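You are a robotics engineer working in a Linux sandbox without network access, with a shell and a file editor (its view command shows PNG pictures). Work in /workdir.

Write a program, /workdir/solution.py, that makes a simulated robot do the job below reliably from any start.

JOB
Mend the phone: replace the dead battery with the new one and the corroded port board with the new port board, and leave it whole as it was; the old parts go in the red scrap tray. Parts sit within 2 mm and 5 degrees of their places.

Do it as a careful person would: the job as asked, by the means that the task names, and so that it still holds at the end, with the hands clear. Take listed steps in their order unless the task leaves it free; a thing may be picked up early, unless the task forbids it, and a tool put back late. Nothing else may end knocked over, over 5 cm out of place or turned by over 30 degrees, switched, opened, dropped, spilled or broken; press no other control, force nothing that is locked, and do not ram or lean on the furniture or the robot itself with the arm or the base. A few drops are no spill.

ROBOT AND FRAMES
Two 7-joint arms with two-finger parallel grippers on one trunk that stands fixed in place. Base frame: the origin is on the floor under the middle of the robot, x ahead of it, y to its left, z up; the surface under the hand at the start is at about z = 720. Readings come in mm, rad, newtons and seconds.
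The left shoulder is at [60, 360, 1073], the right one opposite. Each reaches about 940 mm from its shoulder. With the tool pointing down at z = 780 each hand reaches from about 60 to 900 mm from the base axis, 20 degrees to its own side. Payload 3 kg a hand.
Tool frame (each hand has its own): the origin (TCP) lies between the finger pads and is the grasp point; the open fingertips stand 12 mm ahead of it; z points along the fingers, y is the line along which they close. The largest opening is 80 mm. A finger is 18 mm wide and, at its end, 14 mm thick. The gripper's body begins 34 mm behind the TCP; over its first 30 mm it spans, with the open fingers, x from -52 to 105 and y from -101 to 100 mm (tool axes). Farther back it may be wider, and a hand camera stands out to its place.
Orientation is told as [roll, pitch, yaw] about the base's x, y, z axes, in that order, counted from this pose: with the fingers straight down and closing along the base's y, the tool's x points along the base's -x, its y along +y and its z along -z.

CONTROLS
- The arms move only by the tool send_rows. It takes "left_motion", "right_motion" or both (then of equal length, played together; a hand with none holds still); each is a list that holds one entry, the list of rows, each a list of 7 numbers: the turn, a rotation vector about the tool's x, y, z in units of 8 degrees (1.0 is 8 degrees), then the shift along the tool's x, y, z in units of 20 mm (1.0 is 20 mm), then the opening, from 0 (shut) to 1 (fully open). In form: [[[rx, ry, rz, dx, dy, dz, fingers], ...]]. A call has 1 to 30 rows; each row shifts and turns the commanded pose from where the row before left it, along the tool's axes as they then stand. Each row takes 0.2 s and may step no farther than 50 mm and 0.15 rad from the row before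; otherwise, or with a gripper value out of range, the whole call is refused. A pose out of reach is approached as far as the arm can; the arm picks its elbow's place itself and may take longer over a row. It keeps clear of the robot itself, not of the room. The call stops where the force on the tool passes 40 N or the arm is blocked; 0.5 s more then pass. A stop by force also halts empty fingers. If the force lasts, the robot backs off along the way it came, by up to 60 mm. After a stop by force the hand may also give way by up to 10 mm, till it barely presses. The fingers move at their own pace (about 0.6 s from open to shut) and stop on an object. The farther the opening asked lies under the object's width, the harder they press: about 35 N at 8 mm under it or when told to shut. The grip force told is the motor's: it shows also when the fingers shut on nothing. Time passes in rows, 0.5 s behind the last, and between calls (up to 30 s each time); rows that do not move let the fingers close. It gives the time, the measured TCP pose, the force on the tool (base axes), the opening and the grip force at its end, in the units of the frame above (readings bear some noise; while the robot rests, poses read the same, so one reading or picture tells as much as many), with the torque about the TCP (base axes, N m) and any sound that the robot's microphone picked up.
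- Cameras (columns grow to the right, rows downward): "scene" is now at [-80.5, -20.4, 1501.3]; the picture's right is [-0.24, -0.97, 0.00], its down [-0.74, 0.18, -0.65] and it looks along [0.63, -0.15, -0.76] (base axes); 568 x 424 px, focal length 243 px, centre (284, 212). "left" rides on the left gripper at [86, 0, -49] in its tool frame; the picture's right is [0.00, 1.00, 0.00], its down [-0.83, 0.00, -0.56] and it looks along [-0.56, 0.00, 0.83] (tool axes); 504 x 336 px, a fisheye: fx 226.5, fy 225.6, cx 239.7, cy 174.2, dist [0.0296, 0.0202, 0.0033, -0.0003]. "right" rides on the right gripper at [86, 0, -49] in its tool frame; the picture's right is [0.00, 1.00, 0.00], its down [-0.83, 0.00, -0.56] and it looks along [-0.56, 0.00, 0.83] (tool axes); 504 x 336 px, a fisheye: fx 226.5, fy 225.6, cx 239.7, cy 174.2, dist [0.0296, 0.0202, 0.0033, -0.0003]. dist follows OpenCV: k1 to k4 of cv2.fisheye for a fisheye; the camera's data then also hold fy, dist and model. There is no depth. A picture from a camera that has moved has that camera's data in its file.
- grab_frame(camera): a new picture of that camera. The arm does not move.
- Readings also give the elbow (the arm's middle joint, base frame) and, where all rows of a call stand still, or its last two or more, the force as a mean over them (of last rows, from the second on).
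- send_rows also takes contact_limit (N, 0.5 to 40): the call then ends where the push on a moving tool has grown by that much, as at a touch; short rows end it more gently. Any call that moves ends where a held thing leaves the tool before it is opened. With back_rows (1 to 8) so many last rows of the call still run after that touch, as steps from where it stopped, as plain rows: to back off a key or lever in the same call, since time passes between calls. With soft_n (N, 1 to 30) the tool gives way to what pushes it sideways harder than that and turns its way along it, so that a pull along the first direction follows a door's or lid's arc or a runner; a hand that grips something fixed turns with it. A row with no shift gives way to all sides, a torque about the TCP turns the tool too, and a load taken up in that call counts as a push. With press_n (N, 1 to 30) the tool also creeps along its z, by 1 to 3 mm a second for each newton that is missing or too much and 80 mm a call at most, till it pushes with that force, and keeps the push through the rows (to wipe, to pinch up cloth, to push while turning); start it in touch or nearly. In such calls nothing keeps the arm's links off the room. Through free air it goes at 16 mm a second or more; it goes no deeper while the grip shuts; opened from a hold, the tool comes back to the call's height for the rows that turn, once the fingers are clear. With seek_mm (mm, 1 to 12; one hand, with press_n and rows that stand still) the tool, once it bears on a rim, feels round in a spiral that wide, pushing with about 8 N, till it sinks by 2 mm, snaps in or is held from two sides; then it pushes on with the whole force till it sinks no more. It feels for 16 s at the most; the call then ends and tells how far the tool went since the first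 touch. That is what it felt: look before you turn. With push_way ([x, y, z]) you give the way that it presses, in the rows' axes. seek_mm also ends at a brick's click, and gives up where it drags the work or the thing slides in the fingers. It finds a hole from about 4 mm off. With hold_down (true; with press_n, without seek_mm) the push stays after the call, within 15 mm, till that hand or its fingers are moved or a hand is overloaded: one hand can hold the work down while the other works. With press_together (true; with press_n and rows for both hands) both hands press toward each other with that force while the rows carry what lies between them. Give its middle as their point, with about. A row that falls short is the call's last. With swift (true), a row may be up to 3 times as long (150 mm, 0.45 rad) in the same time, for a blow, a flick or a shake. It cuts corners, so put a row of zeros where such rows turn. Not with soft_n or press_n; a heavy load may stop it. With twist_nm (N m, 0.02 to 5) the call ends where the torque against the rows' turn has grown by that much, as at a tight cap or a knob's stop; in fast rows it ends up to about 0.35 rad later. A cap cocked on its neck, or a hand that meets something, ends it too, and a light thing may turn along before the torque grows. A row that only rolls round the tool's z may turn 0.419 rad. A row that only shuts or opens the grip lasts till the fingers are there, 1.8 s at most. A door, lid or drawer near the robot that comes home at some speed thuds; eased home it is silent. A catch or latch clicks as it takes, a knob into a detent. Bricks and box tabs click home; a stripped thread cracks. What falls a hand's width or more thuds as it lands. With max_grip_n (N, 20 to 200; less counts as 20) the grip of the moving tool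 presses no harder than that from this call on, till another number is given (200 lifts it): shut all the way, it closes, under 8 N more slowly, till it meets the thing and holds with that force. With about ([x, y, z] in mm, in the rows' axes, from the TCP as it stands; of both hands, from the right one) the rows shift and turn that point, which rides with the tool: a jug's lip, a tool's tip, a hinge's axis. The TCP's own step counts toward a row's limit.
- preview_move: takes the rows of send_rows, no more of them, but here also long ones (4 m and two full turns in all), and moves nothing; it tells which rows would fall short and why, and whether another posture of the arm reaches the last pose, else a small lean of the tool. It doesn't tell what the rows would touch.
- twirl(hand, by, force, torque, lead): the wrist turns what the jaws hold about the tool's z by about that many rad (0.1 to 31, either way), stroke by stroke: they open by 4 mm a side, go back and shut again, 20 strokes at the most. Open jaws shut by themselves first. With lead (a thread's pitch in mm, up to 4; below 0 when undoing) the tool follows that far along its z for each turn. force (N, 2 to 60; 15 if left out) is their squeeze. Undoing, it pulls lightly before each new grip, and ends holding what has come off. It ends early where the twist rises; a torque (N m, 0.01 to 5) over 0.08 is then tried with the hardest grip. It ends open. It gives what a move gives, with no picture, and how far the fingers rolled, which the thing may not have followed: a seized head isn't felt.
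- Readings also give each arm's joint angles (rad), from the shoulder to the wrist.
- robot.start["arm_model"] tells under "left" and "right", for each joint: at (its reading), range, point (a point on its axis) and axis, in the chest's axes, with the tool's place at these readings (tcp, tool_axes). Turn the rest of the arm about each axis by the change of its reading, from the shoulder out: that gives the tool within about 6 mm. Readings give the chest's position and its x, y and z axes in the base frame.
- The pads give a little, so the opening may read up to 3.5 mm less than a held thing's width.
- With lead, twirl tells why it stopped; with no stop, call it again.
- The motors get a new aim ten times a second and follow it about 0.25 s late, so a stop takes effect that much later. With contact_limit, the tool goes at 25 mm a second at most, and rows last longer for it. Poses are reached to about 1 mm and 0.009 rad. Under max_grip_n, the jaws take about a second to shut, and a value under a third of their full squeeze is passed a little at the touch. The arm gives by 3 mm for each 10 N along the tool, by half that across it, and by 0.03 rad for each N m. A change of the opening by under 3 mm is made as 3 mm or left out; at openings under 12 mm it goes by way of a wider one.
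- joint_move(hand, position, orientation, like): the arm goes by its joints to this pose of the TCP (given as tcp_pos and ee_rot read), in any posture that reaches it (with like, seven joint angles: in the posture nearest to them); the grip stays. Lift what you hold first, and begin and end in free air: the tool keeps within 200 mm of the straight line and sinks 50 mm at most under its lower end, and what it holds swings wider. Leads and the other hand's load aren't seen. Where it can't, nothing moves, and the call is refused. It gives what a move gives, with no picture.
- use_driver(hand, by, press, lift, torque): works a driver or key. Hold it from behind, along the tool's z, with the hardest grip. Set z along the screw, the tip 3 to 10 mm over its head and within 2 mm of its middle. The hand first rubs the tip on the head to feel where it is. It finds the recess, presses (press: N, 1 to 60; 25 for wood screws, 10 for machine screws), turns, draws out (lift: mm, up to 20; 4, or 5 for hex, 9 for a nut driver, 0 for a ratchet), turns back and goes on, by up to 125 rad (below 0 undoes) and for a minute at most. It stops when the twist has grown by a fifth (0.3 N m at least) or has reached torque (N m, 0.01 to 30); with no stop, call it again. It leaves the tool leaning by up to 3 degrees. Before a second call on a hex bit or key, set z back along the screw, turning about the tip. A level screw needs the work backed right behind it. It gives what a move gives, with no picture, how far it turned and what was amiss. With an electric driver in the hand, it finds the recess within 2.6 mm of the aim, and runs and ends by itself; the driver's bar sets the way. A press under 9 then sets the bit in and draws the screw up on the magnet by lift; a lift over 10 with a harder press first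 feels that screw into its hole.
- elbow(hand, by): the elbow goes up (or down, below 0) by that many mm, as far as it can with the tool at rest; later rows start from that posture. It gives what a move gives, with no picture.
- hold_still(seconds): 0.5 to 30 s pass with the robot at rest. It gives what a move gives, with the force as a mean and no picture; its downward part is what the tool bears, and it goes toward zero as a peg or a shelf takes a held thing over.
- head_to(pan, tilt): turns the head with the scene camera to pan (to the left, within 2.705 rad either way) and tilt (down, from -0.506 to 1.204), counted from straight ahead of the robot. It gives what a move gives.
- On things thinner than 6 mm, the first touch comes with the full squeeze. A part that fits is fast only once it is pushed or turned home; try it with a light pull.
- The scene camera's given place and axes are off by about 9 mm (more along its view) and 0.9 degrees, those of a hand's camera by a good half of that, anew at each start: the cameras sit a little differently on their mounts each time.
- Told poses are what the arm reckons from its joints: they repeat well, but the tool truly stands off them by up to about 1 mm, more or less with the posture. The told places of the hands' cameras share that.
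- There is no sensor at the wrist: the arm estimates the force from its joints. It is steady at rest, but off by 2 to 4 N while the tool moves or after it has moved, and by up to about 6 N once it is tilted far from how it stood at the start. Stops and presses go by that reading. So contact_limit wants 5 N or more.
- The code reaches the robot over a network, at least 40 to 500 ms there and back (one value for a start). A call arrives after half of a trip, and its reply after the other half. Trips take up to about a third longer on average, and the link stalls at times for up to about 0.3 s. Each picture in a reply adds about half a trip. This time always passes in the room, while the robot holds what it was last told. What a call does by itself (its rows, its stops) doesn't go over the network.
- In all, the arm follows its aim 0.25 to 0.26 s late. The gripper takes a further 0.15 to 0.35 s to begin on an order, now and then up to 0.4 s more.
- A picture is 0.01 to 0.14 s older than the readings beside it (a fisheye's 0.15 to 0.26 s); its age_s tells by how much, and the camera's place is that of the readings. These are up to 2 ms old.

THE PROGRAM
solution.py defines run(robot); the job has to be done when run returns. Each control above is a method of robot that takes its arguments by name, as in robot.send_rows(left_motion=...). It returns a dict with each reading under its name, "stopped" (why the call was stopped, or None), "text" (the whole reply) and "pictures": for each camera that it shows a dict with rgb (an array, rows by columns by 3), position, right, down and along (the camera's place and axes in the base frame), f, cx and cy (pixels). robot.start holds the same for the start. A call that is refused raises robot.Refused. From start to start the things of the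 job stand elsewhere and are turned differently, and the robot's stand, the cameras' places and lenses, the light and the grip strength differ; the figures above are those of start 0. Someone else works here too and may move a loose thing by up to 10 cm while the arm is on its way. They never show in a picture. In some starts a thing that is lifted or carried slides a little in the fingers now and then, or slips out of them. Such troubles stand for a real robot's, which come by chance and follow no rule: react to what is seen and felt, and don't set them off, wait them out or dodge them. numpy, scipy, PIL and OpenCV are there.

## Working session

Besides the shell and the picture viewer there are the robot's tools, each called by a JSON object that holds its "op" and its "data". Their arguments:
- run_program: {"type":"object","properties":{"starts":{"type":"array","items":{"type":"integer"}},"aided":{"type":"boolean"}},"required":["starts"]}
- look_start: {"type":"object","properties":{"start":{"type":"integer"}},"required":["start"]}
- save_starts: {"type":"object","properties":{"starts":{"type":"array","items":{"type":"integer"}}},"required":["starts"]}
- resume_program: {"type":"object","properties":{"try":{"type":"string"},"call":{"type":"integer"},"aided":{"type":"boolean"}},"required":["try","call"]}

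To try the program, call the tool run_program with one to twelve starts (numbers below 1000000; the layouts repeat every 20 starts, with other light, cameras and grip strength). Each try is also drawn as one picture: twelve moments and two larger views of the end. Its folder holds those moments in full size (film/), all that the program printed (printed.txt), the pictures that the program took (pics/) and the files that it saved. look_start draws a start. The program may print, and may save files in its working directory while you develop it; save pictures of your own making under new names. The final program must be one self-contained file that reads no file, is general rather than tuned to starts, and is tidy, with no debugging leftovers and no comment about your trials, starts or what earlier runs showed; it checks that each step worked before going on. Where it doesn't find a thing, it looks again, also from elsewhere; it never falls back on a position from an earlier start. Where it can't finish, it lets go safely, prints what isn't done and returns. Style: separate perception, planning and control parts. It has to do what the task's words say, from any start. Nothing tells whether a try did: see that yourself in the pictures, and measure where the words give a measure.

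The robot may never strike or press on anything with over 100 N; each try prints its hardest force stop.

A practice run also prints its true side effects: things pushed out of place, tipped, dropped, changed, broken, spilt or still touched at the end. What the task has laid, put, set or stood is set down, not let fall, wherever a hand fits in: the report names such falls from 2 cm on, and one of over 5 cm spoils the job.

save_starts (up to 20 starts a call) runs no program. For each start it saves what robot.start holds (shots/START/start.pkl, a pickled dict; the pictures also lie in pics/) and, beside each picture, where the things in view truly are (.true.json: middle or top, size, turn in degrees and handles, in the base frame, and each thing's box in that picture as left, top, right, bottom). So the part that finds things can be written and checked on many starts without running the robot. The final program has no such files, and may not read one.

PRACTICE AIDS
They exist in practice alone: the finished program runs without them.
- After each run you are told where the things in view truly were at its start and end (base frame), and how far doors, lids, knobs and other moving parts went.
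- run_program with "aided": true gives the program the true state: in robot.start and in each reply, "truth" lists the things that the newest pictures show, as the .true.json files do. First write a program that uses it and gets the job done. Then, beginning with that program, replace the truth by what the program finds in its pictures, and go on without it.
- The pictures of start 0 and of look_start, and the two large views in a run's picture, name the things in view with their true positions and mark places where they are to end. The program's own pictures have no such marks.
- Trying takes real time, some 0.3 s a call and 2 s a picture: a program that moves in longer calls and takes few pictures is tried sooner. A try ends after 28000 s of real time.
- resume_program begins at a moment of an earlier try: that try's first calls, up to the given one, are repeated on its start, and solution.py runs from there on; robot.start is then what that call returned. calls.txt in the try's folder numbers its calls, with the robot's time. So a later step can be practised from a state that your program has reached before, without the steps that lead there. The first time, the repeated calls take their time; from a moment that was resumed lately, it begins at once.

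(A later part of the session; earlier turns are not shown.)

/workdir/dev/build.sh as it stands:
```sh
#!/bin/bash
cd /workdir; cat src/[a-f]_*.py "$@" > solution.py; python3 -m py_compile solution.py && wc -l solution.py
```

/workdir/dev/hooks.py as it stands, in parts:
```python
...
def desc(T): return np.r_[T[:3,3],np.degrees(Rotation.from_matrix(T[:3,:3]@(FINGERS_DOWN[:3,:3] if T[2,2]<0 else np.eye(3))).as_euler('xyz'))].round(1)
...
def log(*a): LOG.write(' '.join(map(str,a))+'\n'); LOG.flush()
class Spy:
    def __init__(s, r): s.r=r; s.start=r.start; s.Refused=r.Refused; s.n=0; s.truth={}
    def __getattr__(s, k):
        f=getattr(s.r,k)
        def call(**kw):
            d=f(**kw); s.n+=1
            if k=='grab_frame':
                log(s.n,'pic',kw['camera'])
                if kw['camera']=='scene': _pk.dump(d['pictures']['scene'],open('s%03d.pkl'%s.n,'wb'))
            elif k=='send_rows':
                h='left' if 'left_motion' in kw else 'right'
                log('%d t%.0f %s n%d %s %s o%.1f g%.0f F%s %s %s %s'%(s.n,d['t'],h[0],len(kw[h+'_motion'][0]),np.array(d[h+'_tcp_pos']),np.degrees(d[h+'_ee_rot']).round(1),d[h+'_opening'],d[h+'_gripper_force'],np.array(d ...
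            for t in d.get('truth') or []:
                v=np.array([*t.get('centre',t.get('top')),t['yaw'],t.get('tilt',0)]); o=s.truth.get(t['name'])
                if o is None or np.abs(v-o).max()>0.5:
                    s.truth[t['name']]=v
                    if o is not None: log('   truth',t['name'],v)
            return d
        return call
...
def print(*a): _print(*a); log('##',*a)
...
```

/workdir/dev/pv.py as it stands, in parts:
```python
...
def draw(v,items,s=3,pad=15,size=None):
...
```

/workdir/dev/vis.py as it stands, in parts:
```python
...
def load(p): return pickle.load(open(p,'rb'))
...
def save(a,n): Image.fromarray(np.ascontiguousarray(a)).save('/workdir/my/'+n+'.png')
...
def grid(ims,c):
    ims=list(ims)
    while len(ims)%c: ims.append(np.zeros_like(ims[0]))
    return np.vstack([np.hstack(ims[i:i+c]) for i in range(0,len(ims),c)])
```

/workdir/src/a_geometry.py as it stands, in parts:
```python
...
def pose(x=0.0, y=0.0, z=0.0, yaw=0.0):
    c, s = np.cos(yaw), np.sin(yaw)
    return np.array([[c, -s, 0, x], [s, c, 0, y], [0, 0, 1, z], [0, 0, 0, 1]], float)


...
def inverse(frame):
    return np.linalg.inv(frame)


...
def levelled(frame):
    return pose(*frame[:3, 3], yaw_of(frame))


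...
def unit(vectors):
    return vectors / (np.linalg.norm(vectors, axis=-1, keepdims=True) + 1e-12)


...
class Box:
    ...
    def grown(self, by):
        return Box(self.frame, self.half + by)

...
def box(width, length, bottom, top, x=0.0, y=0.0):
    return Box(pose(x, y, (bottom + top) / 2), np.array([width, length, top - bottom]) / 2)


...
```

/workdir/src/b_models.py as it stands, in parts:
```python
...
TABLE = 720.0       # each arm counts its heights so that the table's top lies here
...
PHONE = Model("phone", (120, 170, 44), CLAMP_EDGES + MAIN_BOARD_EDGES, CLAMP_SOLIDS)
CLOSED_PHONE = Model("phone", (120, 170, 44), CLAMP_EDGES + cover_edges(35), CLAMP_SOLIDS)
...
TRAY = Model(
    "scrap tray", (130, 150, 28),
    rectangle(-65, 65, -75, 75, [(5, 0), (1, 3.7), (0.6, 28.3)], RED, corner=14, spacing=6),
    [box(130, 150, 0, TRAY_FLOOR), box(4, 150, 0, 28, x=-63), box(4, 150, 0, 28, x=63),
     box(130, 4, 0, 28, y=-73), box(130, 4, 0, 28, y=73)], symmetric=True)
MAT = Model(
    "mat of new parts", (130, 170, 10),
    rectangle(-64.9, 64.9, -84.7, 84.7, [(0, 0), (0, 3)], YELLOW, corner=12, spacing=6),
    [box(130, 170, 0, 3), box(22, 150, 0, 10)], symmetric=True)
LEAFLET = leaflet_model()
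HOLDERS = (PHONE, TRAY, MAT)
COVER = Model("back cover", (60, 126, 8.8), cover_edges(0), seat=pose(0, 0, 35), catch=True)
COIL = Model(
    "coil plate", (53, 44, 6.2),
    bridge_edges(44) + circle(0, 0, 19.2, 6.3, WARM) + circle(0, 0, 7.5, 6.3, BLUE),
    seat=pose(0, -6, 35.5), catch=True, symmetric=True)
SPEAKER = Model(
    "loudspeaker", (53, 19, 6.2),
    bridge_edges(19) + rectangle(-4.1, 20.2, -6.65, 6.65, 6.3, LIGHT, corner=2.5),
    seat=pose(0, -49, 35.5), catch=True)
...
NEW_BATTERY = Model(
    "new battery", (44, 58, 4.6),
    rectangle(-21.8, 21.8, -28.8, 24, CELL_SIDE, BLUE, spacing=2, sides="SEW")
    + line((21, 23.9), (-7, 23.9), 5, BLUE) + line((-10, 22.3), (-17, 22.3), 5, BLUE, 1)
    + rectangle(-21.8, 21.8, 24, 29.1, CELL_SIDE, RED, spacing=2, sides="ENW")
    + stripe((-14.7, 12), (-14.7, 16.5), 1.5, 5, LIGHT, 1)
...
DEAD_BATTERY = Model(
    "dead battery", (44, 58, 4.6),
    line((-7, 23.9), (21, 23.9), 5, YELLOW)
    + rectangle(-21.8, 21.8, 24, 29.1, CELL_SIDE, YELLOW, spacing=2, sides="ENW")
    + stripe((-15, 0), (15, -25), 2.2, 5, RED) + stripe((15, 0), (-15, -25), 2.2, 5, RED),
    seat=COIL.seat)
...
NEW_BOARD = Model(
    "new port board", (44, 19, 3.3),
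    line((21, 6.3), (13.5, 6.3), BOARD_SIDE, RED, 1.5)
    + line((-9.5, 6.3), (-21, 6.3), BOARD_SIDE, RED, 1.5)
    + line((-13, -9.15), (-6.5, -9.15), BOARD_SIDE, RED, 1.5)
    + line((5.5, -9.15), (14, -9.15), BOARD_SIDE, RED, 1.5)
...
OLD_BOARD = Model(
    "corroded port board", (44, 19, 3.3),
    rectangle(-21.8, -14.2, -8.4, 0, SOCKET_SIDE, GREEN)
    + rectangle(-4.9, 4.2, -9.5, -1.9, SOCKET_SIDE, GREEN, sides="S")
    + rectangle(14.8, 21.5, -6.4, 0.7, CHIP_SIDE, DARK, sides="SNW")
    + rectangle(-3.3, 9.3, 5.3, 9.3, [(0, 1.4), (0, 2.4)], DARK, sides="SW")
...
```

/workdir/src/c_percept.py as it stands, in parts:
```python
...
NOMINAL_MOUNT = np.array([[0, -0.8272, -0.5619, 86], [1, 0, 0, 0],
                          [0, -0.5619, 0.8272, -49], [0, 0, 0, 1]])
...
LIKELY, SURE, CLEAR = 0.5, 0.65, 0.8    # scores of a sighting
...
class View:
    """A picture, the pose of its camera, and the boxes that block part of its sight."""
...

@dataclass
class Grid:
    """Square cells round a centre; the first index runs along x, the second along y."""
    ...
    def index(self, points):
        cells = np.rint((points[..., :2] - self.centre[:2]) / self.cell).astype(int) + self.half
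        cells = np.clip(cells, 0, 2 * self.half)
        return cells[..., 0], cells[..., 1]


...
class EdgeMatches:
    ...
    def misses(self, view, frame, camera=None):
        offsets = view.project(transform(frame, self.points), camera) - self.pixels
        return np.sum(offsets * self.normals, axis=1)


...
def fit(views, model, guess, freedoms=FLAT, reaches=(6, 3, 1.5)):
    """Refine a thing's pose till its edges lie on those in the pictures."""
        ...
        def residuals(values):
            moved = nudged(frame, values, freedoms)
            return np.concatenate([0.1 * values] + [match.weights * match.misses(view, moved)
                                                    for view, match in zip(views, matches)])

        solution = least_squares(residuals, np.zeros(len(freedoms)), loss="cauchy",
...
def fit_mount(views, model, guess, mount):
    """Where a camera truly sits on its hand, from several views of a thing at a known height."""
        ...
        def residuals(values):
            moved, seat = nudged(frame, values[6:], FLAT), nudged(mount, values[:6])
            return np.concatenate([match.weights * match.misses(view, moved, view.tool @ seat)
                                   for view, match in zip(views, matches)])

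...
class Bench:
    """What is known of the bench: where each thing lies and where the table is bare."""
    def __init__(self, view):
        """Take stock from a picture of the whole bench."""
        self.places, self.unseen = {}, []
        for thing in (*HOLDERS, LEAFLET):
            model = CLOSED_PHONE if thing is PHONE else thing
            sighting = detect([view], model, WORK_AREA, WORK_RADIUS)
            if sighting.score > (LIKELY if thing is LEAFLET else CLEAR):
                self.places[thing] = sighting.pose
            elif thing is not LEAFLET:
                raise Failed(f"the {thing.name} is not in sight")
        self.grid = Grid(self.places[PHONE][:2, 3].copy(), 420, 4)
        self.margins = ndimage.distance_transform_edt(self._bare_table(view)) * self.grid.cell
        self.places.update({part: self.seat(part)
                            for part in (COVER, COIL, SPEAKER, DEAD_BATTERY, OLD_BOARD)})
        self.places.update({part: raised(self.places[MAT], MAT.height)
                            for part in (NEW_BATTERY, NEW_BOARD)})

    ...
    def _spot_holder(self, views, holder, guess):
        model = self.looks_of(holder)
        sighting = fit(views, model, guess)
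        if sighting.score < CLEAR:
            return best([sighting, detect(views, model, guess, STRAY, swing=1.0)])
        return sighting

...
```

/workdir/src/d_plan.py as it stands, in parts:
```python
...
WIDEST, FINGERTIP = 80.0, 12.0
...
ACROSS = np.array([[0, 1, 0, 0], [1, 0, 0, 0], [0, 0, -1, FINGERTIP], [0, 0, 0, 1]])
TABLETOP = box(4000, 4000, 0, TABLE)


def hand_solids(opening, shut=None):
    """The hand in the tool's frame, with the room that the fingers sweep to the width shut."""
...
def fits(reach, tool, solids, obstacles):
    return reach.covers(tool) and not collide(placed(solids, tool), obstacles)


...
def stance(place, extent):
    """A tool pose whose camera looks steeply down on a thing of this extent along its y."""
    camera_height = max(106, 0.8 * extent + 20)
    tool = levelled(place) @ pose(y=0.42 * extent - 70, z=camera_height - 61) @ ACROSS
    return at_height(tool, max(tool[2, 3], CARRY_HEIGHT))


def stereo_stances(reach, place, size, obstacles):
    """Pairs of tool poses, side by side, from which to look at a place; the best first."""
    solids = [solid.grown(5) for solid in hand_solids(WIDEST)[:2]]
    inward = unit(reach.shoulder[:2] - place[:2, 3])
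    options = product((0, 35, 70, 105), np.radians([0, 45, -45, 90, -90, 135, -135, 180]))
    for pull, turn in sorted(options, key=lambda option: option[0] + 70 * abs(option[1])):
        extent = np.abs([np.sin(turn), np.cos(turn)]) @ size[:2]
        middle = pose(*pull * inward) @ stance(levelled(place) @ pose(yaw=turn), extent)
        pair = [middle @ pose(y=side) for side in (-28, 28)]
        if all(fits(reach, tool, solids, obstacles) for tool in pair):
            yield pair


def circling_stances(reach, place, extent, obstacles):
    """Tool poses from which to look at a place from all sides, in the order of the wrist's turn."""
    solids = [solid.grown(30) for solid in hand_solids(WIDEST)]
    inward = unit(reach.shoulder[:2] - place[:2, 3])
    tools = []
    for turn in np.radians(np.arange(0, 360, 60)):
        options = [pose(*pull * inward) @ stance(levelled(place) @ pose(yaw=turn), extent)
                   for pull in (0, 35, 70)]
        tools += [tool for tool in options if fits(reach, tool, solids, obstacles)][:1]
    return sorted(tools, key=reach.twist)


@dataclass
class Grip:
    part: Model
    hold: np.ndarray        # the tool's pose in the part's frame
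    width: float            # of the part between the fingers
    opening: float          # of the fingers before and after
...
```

```bash
cd /workdir; wc -l src/*; cut -c1-170 runs/011_start0/log.txt; echo; head -75 runs/011_start7/log.txt | grep -v " pic " | cut -c1-170; tail -1 runs/011_start7/log.txt
```

```text
  140 src/a_geometry.py
  182 src/b_models.py
  362 src/c_percept.py
  239 src/d_plan.py
  131 src/e_control.py
  259 src/f_job.py
 1313 total
1 t3 r n13 [ 390.2 -360.3 1112.4] [-0.1  0.1  0.1] o80.0 g0 F[0.8 1.9 0. ]   
2 t7 l n16 [ 389.9  360.3 1112.8] [0.1 0.  0. ] o80.0 g0 F[-0.5  1.6  1. ]   
4 pic scene
  BENCH {'phone': [636.7, -26.5, -179.1], 'scrap tray': [847.5, -153.7, 2.1], 'mat of new parts': [455.3, -147.1, 29.7], 'leaflet': [669.8, -323.2, -179.8]}
5 t21 r n30 [665.6 -56.9 883.7] [ 0.2 -0.1 90.8] o80.0 g0 F[0.7 0.7 0. ]   
   truth red scrap tray [ 805. -143.  734. -180.    0.]
   truth charge port board [1008. -183.  732.  163.    0.]
6 t22 r n1 [665.6 -56.9 883.8] [ 0.2 -0.1 90.8] o80.0 g0 F[0.8 0.7 0. ]   
   truth red scrap tray [ 805. -143.  724. -180.    0.]
   truth red scrap tray [ 805. -143.  734. -180.    0.]
   truth charge port board [1009. -118.  732.  -12.    0.]
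   truth charge port board [1008. -183.  732.  163.    0.]
7 pic right
   truth red scrap tray [ 805. -143.  724. -180.    0.]
   truth red scrap tray [ 805. -143.  734. -180.    0.]
   truth charge port board [1009. -118.  732.  -12.    0.]
   truth charge port board [1008. -183.  732.  163.    0.]
8 t24 r n7 [609.6 -57.7 883.5] [ 0.2 -0.1 90.8] o80.0 g0 F[0.  0.4 0.4]   
   truth red scrap tray [ 805. -143.  724. -180.    0.]
   truth red scrap tray [ 805. -143.  734. -180.    0.]
   truth charge port board [1009. -118.  732.  -12.    0.]
   truth charge port board [1008. -183.  732.  163.    0.]
9 pic right
   truth red scrap tray [ 805. -143.  724. -180.    0.]
   truth red scrap tray [ 805. -143.  734. -180.    0.]
   truth charge port board [1009. -118.  732.  -12.    0.]
10 t32 r n30 [611.3 -14.1 827.3] [  0.1   0.1 -29.1] o80.0 g0 F[0.8 1.5 1.5]   
   truth red scrap tray [ 805. -143.  724. -180.    0.]
   truth red scrap tray [ 805. -143.  734. -180.    0.]
11 pic right
   truth red scrap tray [ 805. -143.  724. -180.    0.]
   truth red scrap tray [ 805. -143.  734. -180.    0.]
   truth charge port board [1008. -183.  732.  163.    0.]
12 t36 r n16 [611.7 -15.5 827.5] [ 0.1 -0.1 30.9] o80.0 g0 F[-0.5  0.6  0.3]   
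   truth red scrap tray [ 805. -143.  724. -180.    0.]
   truth red scrap tray [ 805. -143.  734. -180.    0.]
   truth charge port board [1009. -118.  732.  -12.    0.]
   truth charge port board [1008. -183.  732.  163.    0.]
13 pic right
   truth red scrap tray [ 805. -143.  724. -180.    0.]
   truth red scrap tray [ 805. -143.  734. -180.    0.]
14 t40 r n16 [612.7 -15.8 827.1] [-0.2 -0.1 90.9] o80.0 g0 F[ 0.   0.9 -0.1]   
   truth red scrap tray [ 805. -143.  724. -180.    0.]
   truth red scrap tray [ 805. -143.  734. -180.    0.]
15 pic right
   truth red scrap tray [ 805. -143.  724. -180.    0.]
   truth red scrap tray [ 805. -143.  734. -180.    0.]
16 t44 r n16 [613.9 -15.2 827.4] [  0.1   0.1 151.1] o80.0 g0 F[0.9 0.  0.4]   
   truth red scrap tray [ 805. -143.  724. -180.    0.]
   truth red scrap tray [ 805. -143.  734. -180.    0.]
17 pic right
   truth red scrap tray [ 805. -143.  724. -180.    0.]
   truth red scrap tray [ 805. -143.  734. -180.    0.]
18 t48 r n16 [613.7 -14.  827.6] [   0.     0.2 -149.1] o80.0 g0 F[ 0.8  0.6 -0.3]   
   truth red scrap tray [ 805. -143.  724. -180.    0.]
   truth red scrap tray [ 805. -143.  734. -180.    0.]
19 pic right
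   truth red scrap tray [ 805. -143.  724. -180.    0.]
   truth red scrap tray [ 805. -143.  734. -180.    0.]
  MOUNT 5 0.94 [ 610.   -18.5  720.     0.     0.  -163.2] 1.1s
    holder phone 1.00 [ 0.   0.1 -0.1] 0.1s
    holder scrap tray 0.95 [12.4 59.7 15. ] 0.2s
    holder mat of new parts 0.95 [ 15.  -63.6  15.8] 0.2s
20 t55 r n23 [601.7   9.9 827.6] [  0.1  -0.2 107. ] o80.0 g0 F[-0.3  0.5  0.4]   
   truth red scrap tray [ 805. -143.  724. -180.    0.]
   truth red scrap tray [ 805. -143.  734. -180.    0.]
21 t60 r n25 [602.2  10.3 775.5] [  0.   -0.2 107. ] o80.0 g0 F[ 1.2  0.4 -0.5] CL  touch
   truth back cover [610. -18. 759. 180.   0.]
   truth red scrap tray [ 805. -143.  724. -180.    0.]
   truth clamped phone [610. -27. 740. 180.   0.]
   truth red scrap tray [ 805. -143.  734. -180.    0.]
## Stopped: the base of the phone's clamp was not felt.
## Not done: take off the back cover; take out the coil plate; take out the loudspeaker; put the dead battery in the scrap tray; put the corroded port board in the scrap 
22 t66 r n30 [ 417.3 -310.8 1112.9] [ 0.1 -0.2 14.1] o80.0 g0 F[0.9 0.7 0.1]   
   truth red scrap tray [ 805. -143.  724. -180.    0.]
23 t68 r n6 [ 389.9 -360.2 1112.3] [ 0.1 -0.3 -0.1] o80.0 g0 F[ 0.9  0.2 -0.4]   
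real 69 cpu 9

1 t4 r n15 [ 389.7 -359.9 1113.4] [ 0.   0.  -0.1] o80.0 g0 F[ 1.4  1.2 -0.5]   
   truth red scrap tray [843. 255. 734. -90.   0.]
   truth camera bezel [ 638.  552.  731. -108.    0.]
   truth camera bezel [695. 551. 731.  77.   0.]
   truth dual sim holder [756. 552. 731. -92.   0.]
   truth charge port board [ 883.  458.  732. -107.    0.]
2 t8 l n16 [ 389.8  360.9 1112.8] [0. 0. 0.] o80.0 g0 F[1.1 0.3 1.6]   
   truth red scrap tray [843. 255. 724. -90.   0.]
  BENCH {'phone': [720.5, 60.9, -89.9], 'scrap tray': [839.5, 254.8, -90.6], 'mat of new parts': [751.7, -136.2, -75.6], 'leaflet': [1000.8, 78.0, -83.1]}
5 t22 l n30 [ 718.   113.7 1113.6] [   0.     0.1 -163.7] o80.0 g0 F[-0.3  0.9  1.8]   
   truth red scrap tray [843. 255. 734. -90.   0.]
6 t27 l n19 [750.8  89.1 882.9] [  -0.1    0.  -179.8] o80.0 g0 F[1.3 1.  2.3]   
   truth red scrap tray [843. 255. 724. -90.   0.]
   truth red scrap tray [843. 255. 734. -90.   0.]
   truth dual sim holder [757. 458. 731.  87.   0.]
   truth charge port board [818. 459. 732.  78.   0.]
   truth camera bezel [633. 460. 731. -78.   0.]
   truth charge port board [ 883.  458.  732. -107.    0.]
   truth red scrap tray [843. 255. 724. -90.   0.]
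   truth red scrap tray [843. 255. 734. -90.   0.]
   truth charge port board [818. 459. 732.  78.   0.]
   truth charge port board [ 883.  458.  732. -107.    0.]
8 t29 l n7 [750.8  33.1 883. ] [  -0.1    0.  -179.8] o80.0 g0 F[0.9 1.7 0.5]   
   truth red scrap tray [843. 255. 724. -90.   0.]
   truth red scrap tray [843. 255. 734. -90.   0.]
   truth red scrap tray [843. 255. 724. -90.   0.]
   truth red scrap tray [843. 255. 734. -90.   0.]
10 t32 l n8 [715.8  58.2 826.6] [  0.    0.1 179.7] o80.0 g0 F[0.4 0.4 1.8]   
   truth red scrap tray [843. 255. 724. -90.   0.]
   truth red scrap tray [843. 255. 734. -90.   0.]
   truth charge port board [818. 459. 732.  78.   0.]
   truth charge port board [ 883.  458.  732. -107.    0.]
   truth red scrap tray [843. 255. 724. -90.   0.]
   truth red scrap tray [843. 255. 734. -90.   0.]
   truth charge port board [818. 459. 732.  78.   0.]
   truth charge port board [ 883.  458.  732. -107.    0.]
12 t36 l n16 [714.8  59.7 827. ] [   0.     0.  -120.3] o80.0 g0 F[-0.1  1.5  1.3]   
   truth red scrap tray [843. 255. 724. -90.   0.]
   truth red scrap tray [843. 255. 734. -90.   0.]
   truth charge port board [818. 459. 732.  78.   0.]
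   truth charge port board [ 883.  458.  732. -107.    0.]
   truth red scrap tray [843. 255. 724. -90.   0.]
   truth red scrap tray [843. 255. 734. -90.   0.]
   truth charge port board [818. 459. 732.  78.   0.]
   truth charge port board [ 883.  458.  732. -107.    0.]
14 t41 l n16 [713.2  59.5 826.8] [ -0.1  -0.2 -60.4] o80.0 g0 F[0.3 1.2 1.7]   
   truth red scrap tray [843. 255. 724. -90.   0.]
   truth red scrap tray [843. 255. 734. -90.   0.]
   truth charge port board [818. 459. 732.  78.   0.]
   truth charge port board [ 883.  458.  732. -107.    0.]
   truth red scrap tray [843. 255. 724. -90.   0.]
   truth red scrap tray [843. 255. 734. -90.   0.]
   truth charge port board [818. 459. 732.  78.   0.]
   truth charge port board [ 883.  458.  732. -107.    0.]
16 t45 l n16 [713.   58.4 826.3] [ 0.  -0.2 -0.3] o80.0 g0 F[-0.9  0.2  1.4]   
   truth red scrap tray [843. 255. 724. -90.   0.]
   truth red scrap tray [843. 255. 734. -90.   0.]
   truth charge port board [818. 459. 732.  78.   0.]
   truth charge port board [ 883.  458.  732. -107.    0.]
   truth red scrap tray [843. 255. 724. -90.   0.]
   truth red scrap tray [843. 255. 734. -90.   0.]
   truth charge port board [818. 459. 732.  78.   0.]
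   truth charge port board [ 883.  458.  732. -107.    0.]
18 t49 l n16 [713.3  56.9 827.2] [-0.1  0.  60. ] o80.0 g0 F[0.1 0.9 0.2]   
   truth red scrap tray [843. 255. 724. -90.   0.]
   truth red scrap tray [843. 255. 734. -90.   0.]
   truth charge port board [818. 459. 732.  78.   0.]
   truth charge port board [ 883.  458.  732. -107.    0.]
real 2206 cpu 444
```

```bash
cd /workdir && python3 - <<'EOF'
p='/workdir/src/d_plan.py'; s=open(p).read()
a=s.index("def circling_stances"); b=s.index("@dataclass\nclass Grip")
s=s[:a]+'''def circling_stances(reach, place, extent, obstacles):
    """Tool poses from which to look at a place from all sides, in the order of the wrist's turn.

    They stand by turns left and right of it: views that all turn about one axis could not
    tell a turn of the camera on the hand from a turn of the thing.
    """
    solids = [solid.grown(20) for solid in hand_solids(WIDEST)]
    inward = unit(reach.shoulder[:2] - place[:2, 3])
    tools = []
    for sixth in range(6):
        tool = stance(levelled(place) @ pose(yaw=sixth * np.pi / 3), extent)
        options = [pose(*pull * inward) @ tool @ pose(y=35 * (-1) ** sixth) for pull in PULLS]
        tools += [tool for tool in options if fits(reach, tool, solids, obstacles)][:1]
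    return sorted(tools, key=reach.twist)


'''+s[b:]
s=s.replace("product((0, 35, 70, 105), np","product(PULLS, np")
s=s.replace("TABLETOP = box(4000, 4000, 0, TABLE)\n","TABLETOP = box(4000, 4000, 0, TABLE)\nPULLS = (0, 35, 70, 105)        # toward the shoulder, to look at what is nearly out of reach\n")
open(p,'w').write(s)
p='/workdir/src/c_percept.py'; s=open(p).read()
s=s.replace('''            return np.concatenate([match.weights * match.misses(view, moved, view.tool @ seat)
                                   for view, match in zip(views, matches)])''','''            return np.concatenate([0.1 * values] + [
                match.weights * match.misses(view, moved, view.tool @ seat)
                for view, match in zip(views, matches)])''')
open(p,'w').write(s)
p='/workdir/dev/hooks.py'; s=open(p).read()
s=s.replace("""                v=np.array([*t.get""","""                if t['name'] not in KEY or 'centre' not in t: continue
                v=np.array([*t.get""")
s=s.replace("if o is None or np.abs(v-o).max()>0.5:","if o is None or np.abs((v-o+180)%360-180).max()>1.5:")
s=s.replace("class Spy:","KEY=('new port board','new battery','back cover','red scrap tray','new parts mat','leaflet','clamped phone','loudspeaker','coil plate','dead battery','corroded port board')\nclass Spy:")
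s=s.replace("            d=f(**kw); s.n+=1\n","            if s.n>520 or s.pics>130: raise RuntimeError('practice cap')\n            d=f(**kw); s.n+=1; s.pics+=k=='grab_frame'\n").replace("s.n=0;","s.n=0; s.pics=0;")
open(p,'w').write(s)
EOF
cat >> dev/pv.py <<'EOF'
MODELS={m.name:m for m in (COVER,COIL,SPEAKER,NEW_BATTERY,DEAD_BATTERY,NEW_BOARD,OLD_BOARD,LEAFLET,*HOLDERS)}
def W(run,n,mount=None):
    P=load('/workdir/runs/%s/p%03d.pkl'%(run,n)); v=View(P,P['tool'],P['mount'] if mount is None else mount,[Box(*b) for b in P['blockers']]); v.P=P; return v
def B(v):
    b=Bench.__new__(Bench); b.unseen=[]; b.places={MODELS[k]:p for k,p in v.P['state']['places'].items()}; return b
EOF
cd dev; cat > h4.py <<'EOF'
from pv import *
vs=[W('011_start0',n) for n in (7,9,11,13,15,17,19)]
m,s=fit_mount(vs,CLOSED_PHONE,B(vs[-1]).places[PHONE],NOMINAL_MOUNT); print(desc(s.pose),s.score,desc(inverse(NOMINAL_MOUNT)@m),desc(inverse(NOMINAL_MOUNT)@np.load('m0.npy')))
ims=[]
for r in ('011_start0','011_start7'):
    v=View(load('/workdir/runs/%s/s004.pkl'%r)); b=Bench(v); ims.append(draw(v,[(k,b.places[k]) for k in (*HOLDERS,LEAFLET)],3,size=(800,700))[::-1,::-1]); print([round(fit([v],k,b.places[k]).score,2) for k in (TRAY,MAT,LEAFLET)])
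save(grid(ims,2),'a')
EOF
python3 h4.py; ./build.sh dev/hooks.py
```

```text
[608.98 -17.47 720.     0.     0.   179.84] 0.9424964936886395 [ 4.93 -0.76 -4.55  0.1  -0.38  1.08] [ 4.28 -1.05 -4.73 -0.02 -0.17  0.83]
[np.float64(1.0), np.float64(1.0), np.float64(0.78)]
[np.float64(0.78), np.float64(1.0), np.float64(0.92)]
1379 solution.py
```

View /workdir/my/a.png

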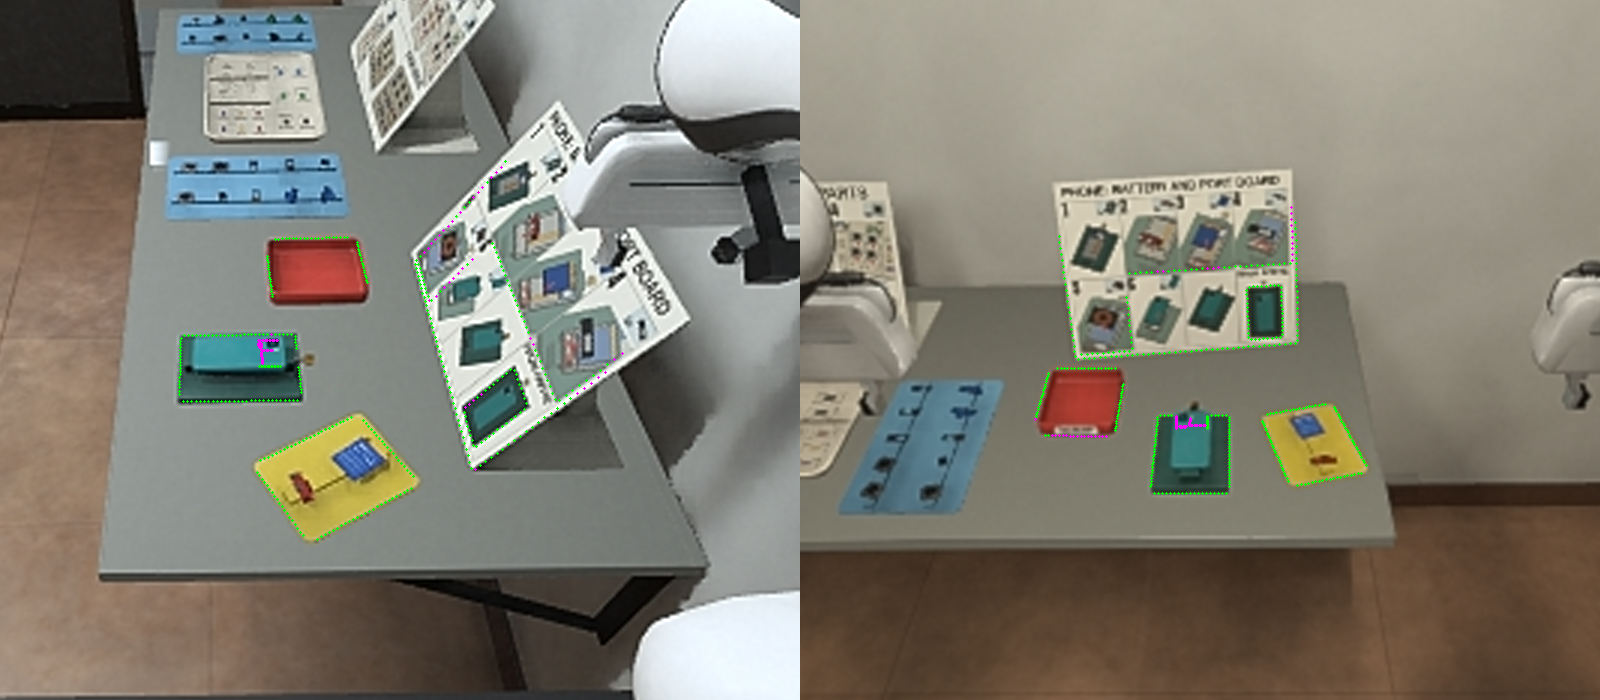

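```bash
cd /workdir && python3 - <<'EOF'
p='/workdir/src/c_percept.py'; s=open(p).read()
s=s.replace("if sighting.score > (LIKELY if thing is LEAFLET else CLEAR):","if sighting.score > {PHONE: CLEAR, LEAFLET: LIKELY}.get(thing, SURE):")
s=s.replace("STRAY, swing=1.0)","STRAY, swing=np.pi / 2)")
open(p,'w').write(s)
EOF
dev/build.sh dev/hooks.py
```

```text
1379 solution.py
```

{"op": "run_program", "data": {"starts": [0,7], "aided": true}}

```text
start 0: the program ran to its end; ended at 624 s after 304 calls; force stops 0; side effects: none; picture: runs/012_start0/film.png
truly, at the start (base frame, mm): new port board middle [411.0, -92.0, 732.0], turned -160.0 degrees; new battery middle [452.0, -167.0, 732.0], turned -145.0 degrees; back cover middle [610.0, -18.0, 759.0], turned -180.0 degrees; red scrap tray top [805.0, -143.0, 724.0], turned -180.0 degrees; new parts mat middle [435.0, -136.0, 725.0], turned -151.0 degrees; leaflet middle [648.0, -401.0, 853.0], turned -180.0 degrees; clamped phone middle [610.0, -27.0, 740.0], turned -180.0 degrees
truly, at the end (base frame, mm): new port board middle [610.0, 31.0, 757.0], turned 180.0 degrees; new battery middle [610.0, -12.0, 758.0], turned -180.0 degrees; back cover middle [610.0, -18.0, 759.0], turned 180.0 degrees; dead battery middle [805.0, -143.0, 726.0], turned 90.0 degrees; corroded port board middle [805.0, -186.0, 726.0], turned -180.0 degrees; red scrap tray top [805.0, -143.0, 724.0], turned -180.0 degrees; leaflet middle [648.0, -401.0, 853.0], turned -180.0 degrees
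Done: take off the back cover.
Done: take out the coil plate.
Done: take out the loudspeaker.
Done: put the dead battery in the scrap tray.
Done: put the corroded port board in the scrap tray.
Searching for the new port board.
Done: fit the new port board.
Done: fit the new battery.
Searching for the loudspeaker.
Done: refit the loudspeaker.
Done: refit the coil plate.
Done: refit the back cover.

start 7: the program crashed; ended at 996 s after 447 calls; force stops 0; side effects: none; picture: runs/012_start7/film.png
truly, at the start (base frame, mm): new port board middle [698.0, -151.0, 732.0], turned -85.0 degrees; new battery middle [780.0, -130.0, 732.0], turned -70.0 degrees; back cover middle [718.0, 60.0, 759.0], turned -90.0 degrees; red scrap tray top [843.0, 255.0, 724.0], turned -90.0 degrees; camera bezel middle [633.0, 460.0, 731.0], turned -78.0 degrees; camera module middle [698.0, 459.0, 734.0], turned 105.0 degrees; new parts mat middle [746.0, -138.0, 725.0], turned -76.0 degrees; clamped phone middle [727.0, 60.0, 740.0], turned -90.0 degrees; dual sim holder middle [757.0, 458.0, 731.0], turned 87.0 degrees; red scrap tray middle [843.0, 255.0, 734.0], turned -90.0 degrees; camera bezel middle [638.0, 552.0, 731.0], turned -108.0 degrees; ribbed drying mat middle [758.0, 505.0, 725.0], turned -90.0 degrees; charge port board middle [818.0, 459.0, 732.0], turned 78.0 degrees; camera bezel middle [695.0, 551.0, 731.0], turned 77.0 degrees; dual sim holder middle [756.0, 552.0, 731.0], turned -92.0 degrees; charge port board middle [883.0, 458.0, 732.0], turned -107.0 degrees
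truly, at the end (base frame, mm): back cover middle [718.0, 60.0, 759.0], turned -90.0 degrees; dead battery middle [812.0, 255.0, 726.0], turned -90.0 degrees; clamped phone middle [727.0, 60.0, 740.0], turned -90.0 degrees; new parts mat middle [746.0, -138.0, 725.0], turned -76.0 degrees; red scrap tray middle [836.0, 255.0, 734.0], turned -90.0 degrees; leaflet middle [1098.0, 90.0, 853.0], turned -84.0 degrees; camera module middle [698.0, 459.0, 734.0], turned 105.0 degrees; dual sim holder middle [757.0, 458.0, 731.0], turned 87.0 degrees; camera bezel middle [633.0, 460.0, 731.0], turned -78.0 degrees
Trying again with the back cover: the left hand was stopped in row 4 (left hand): the held thing left the tool; the commanded pose is now the measured one.
Done: take off the back cover.
Done: take out the coil plate.
Searching for the loudspeaker.
Done: take out the loudspeaker.
Done: put the dead battery in the scrap tray.
Done: put the corroded port board in the scrap tray.
Done: fit the new port board.
Trying again with the new battery: the right hand was stopped in row 15 (right hand): the held thing left the tool; the commanded pose is now the measured one.
Done: fit the new battery.
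Searching for the loudspeaker.
Done: refit the loudspeaker.
Done: refit the coil plate.
Done: refit the back cover.
Traceback (most recent call last):
  File "solution.py", line 1377, in run
    try: _run(SPY[0])
         ~~~~^^^^^^^^
  File "solution.py", line 1317, in run
    repair.withdraw()
    ~~~~~~~~~~~~~~~^^
  File "solution.py", line 1301, in withdraw
    self.travel(self.arm.reach.rest)
    ~~~~~~~~~~~^^^^^^^^^^^^^^^^^^^^^
  File "solution.py", line 1151, in travel
    self.arm.move(*self.way_to(tool), step=25 if self.arm.grip else 40, still=1)
    ~~~~~~~~~~~~~^^^^^^^^^^^^^^^^^^^^^^^^^^^^^^^^^^^^^^^^^^^^^^^^^^^^^^^^^^^^^^^
  File "solution.py", line 996, in move
    stop = self._follow(waypoints + [goal] * still)
  File "solution.py", line 972, in _follow
    reply = self.robot.send_rows(**{f"{self.side}_motion": [rows]}, **options)
  File "solution.py", line 1334, in call
    if s.n>520 or s.pics>130: raise RuntimeError('practice cap')
                              ^^^^^^^^^^^^^^^^^^^^^^^^^^^^^^^^^^
RuntimeError: practice cap
```

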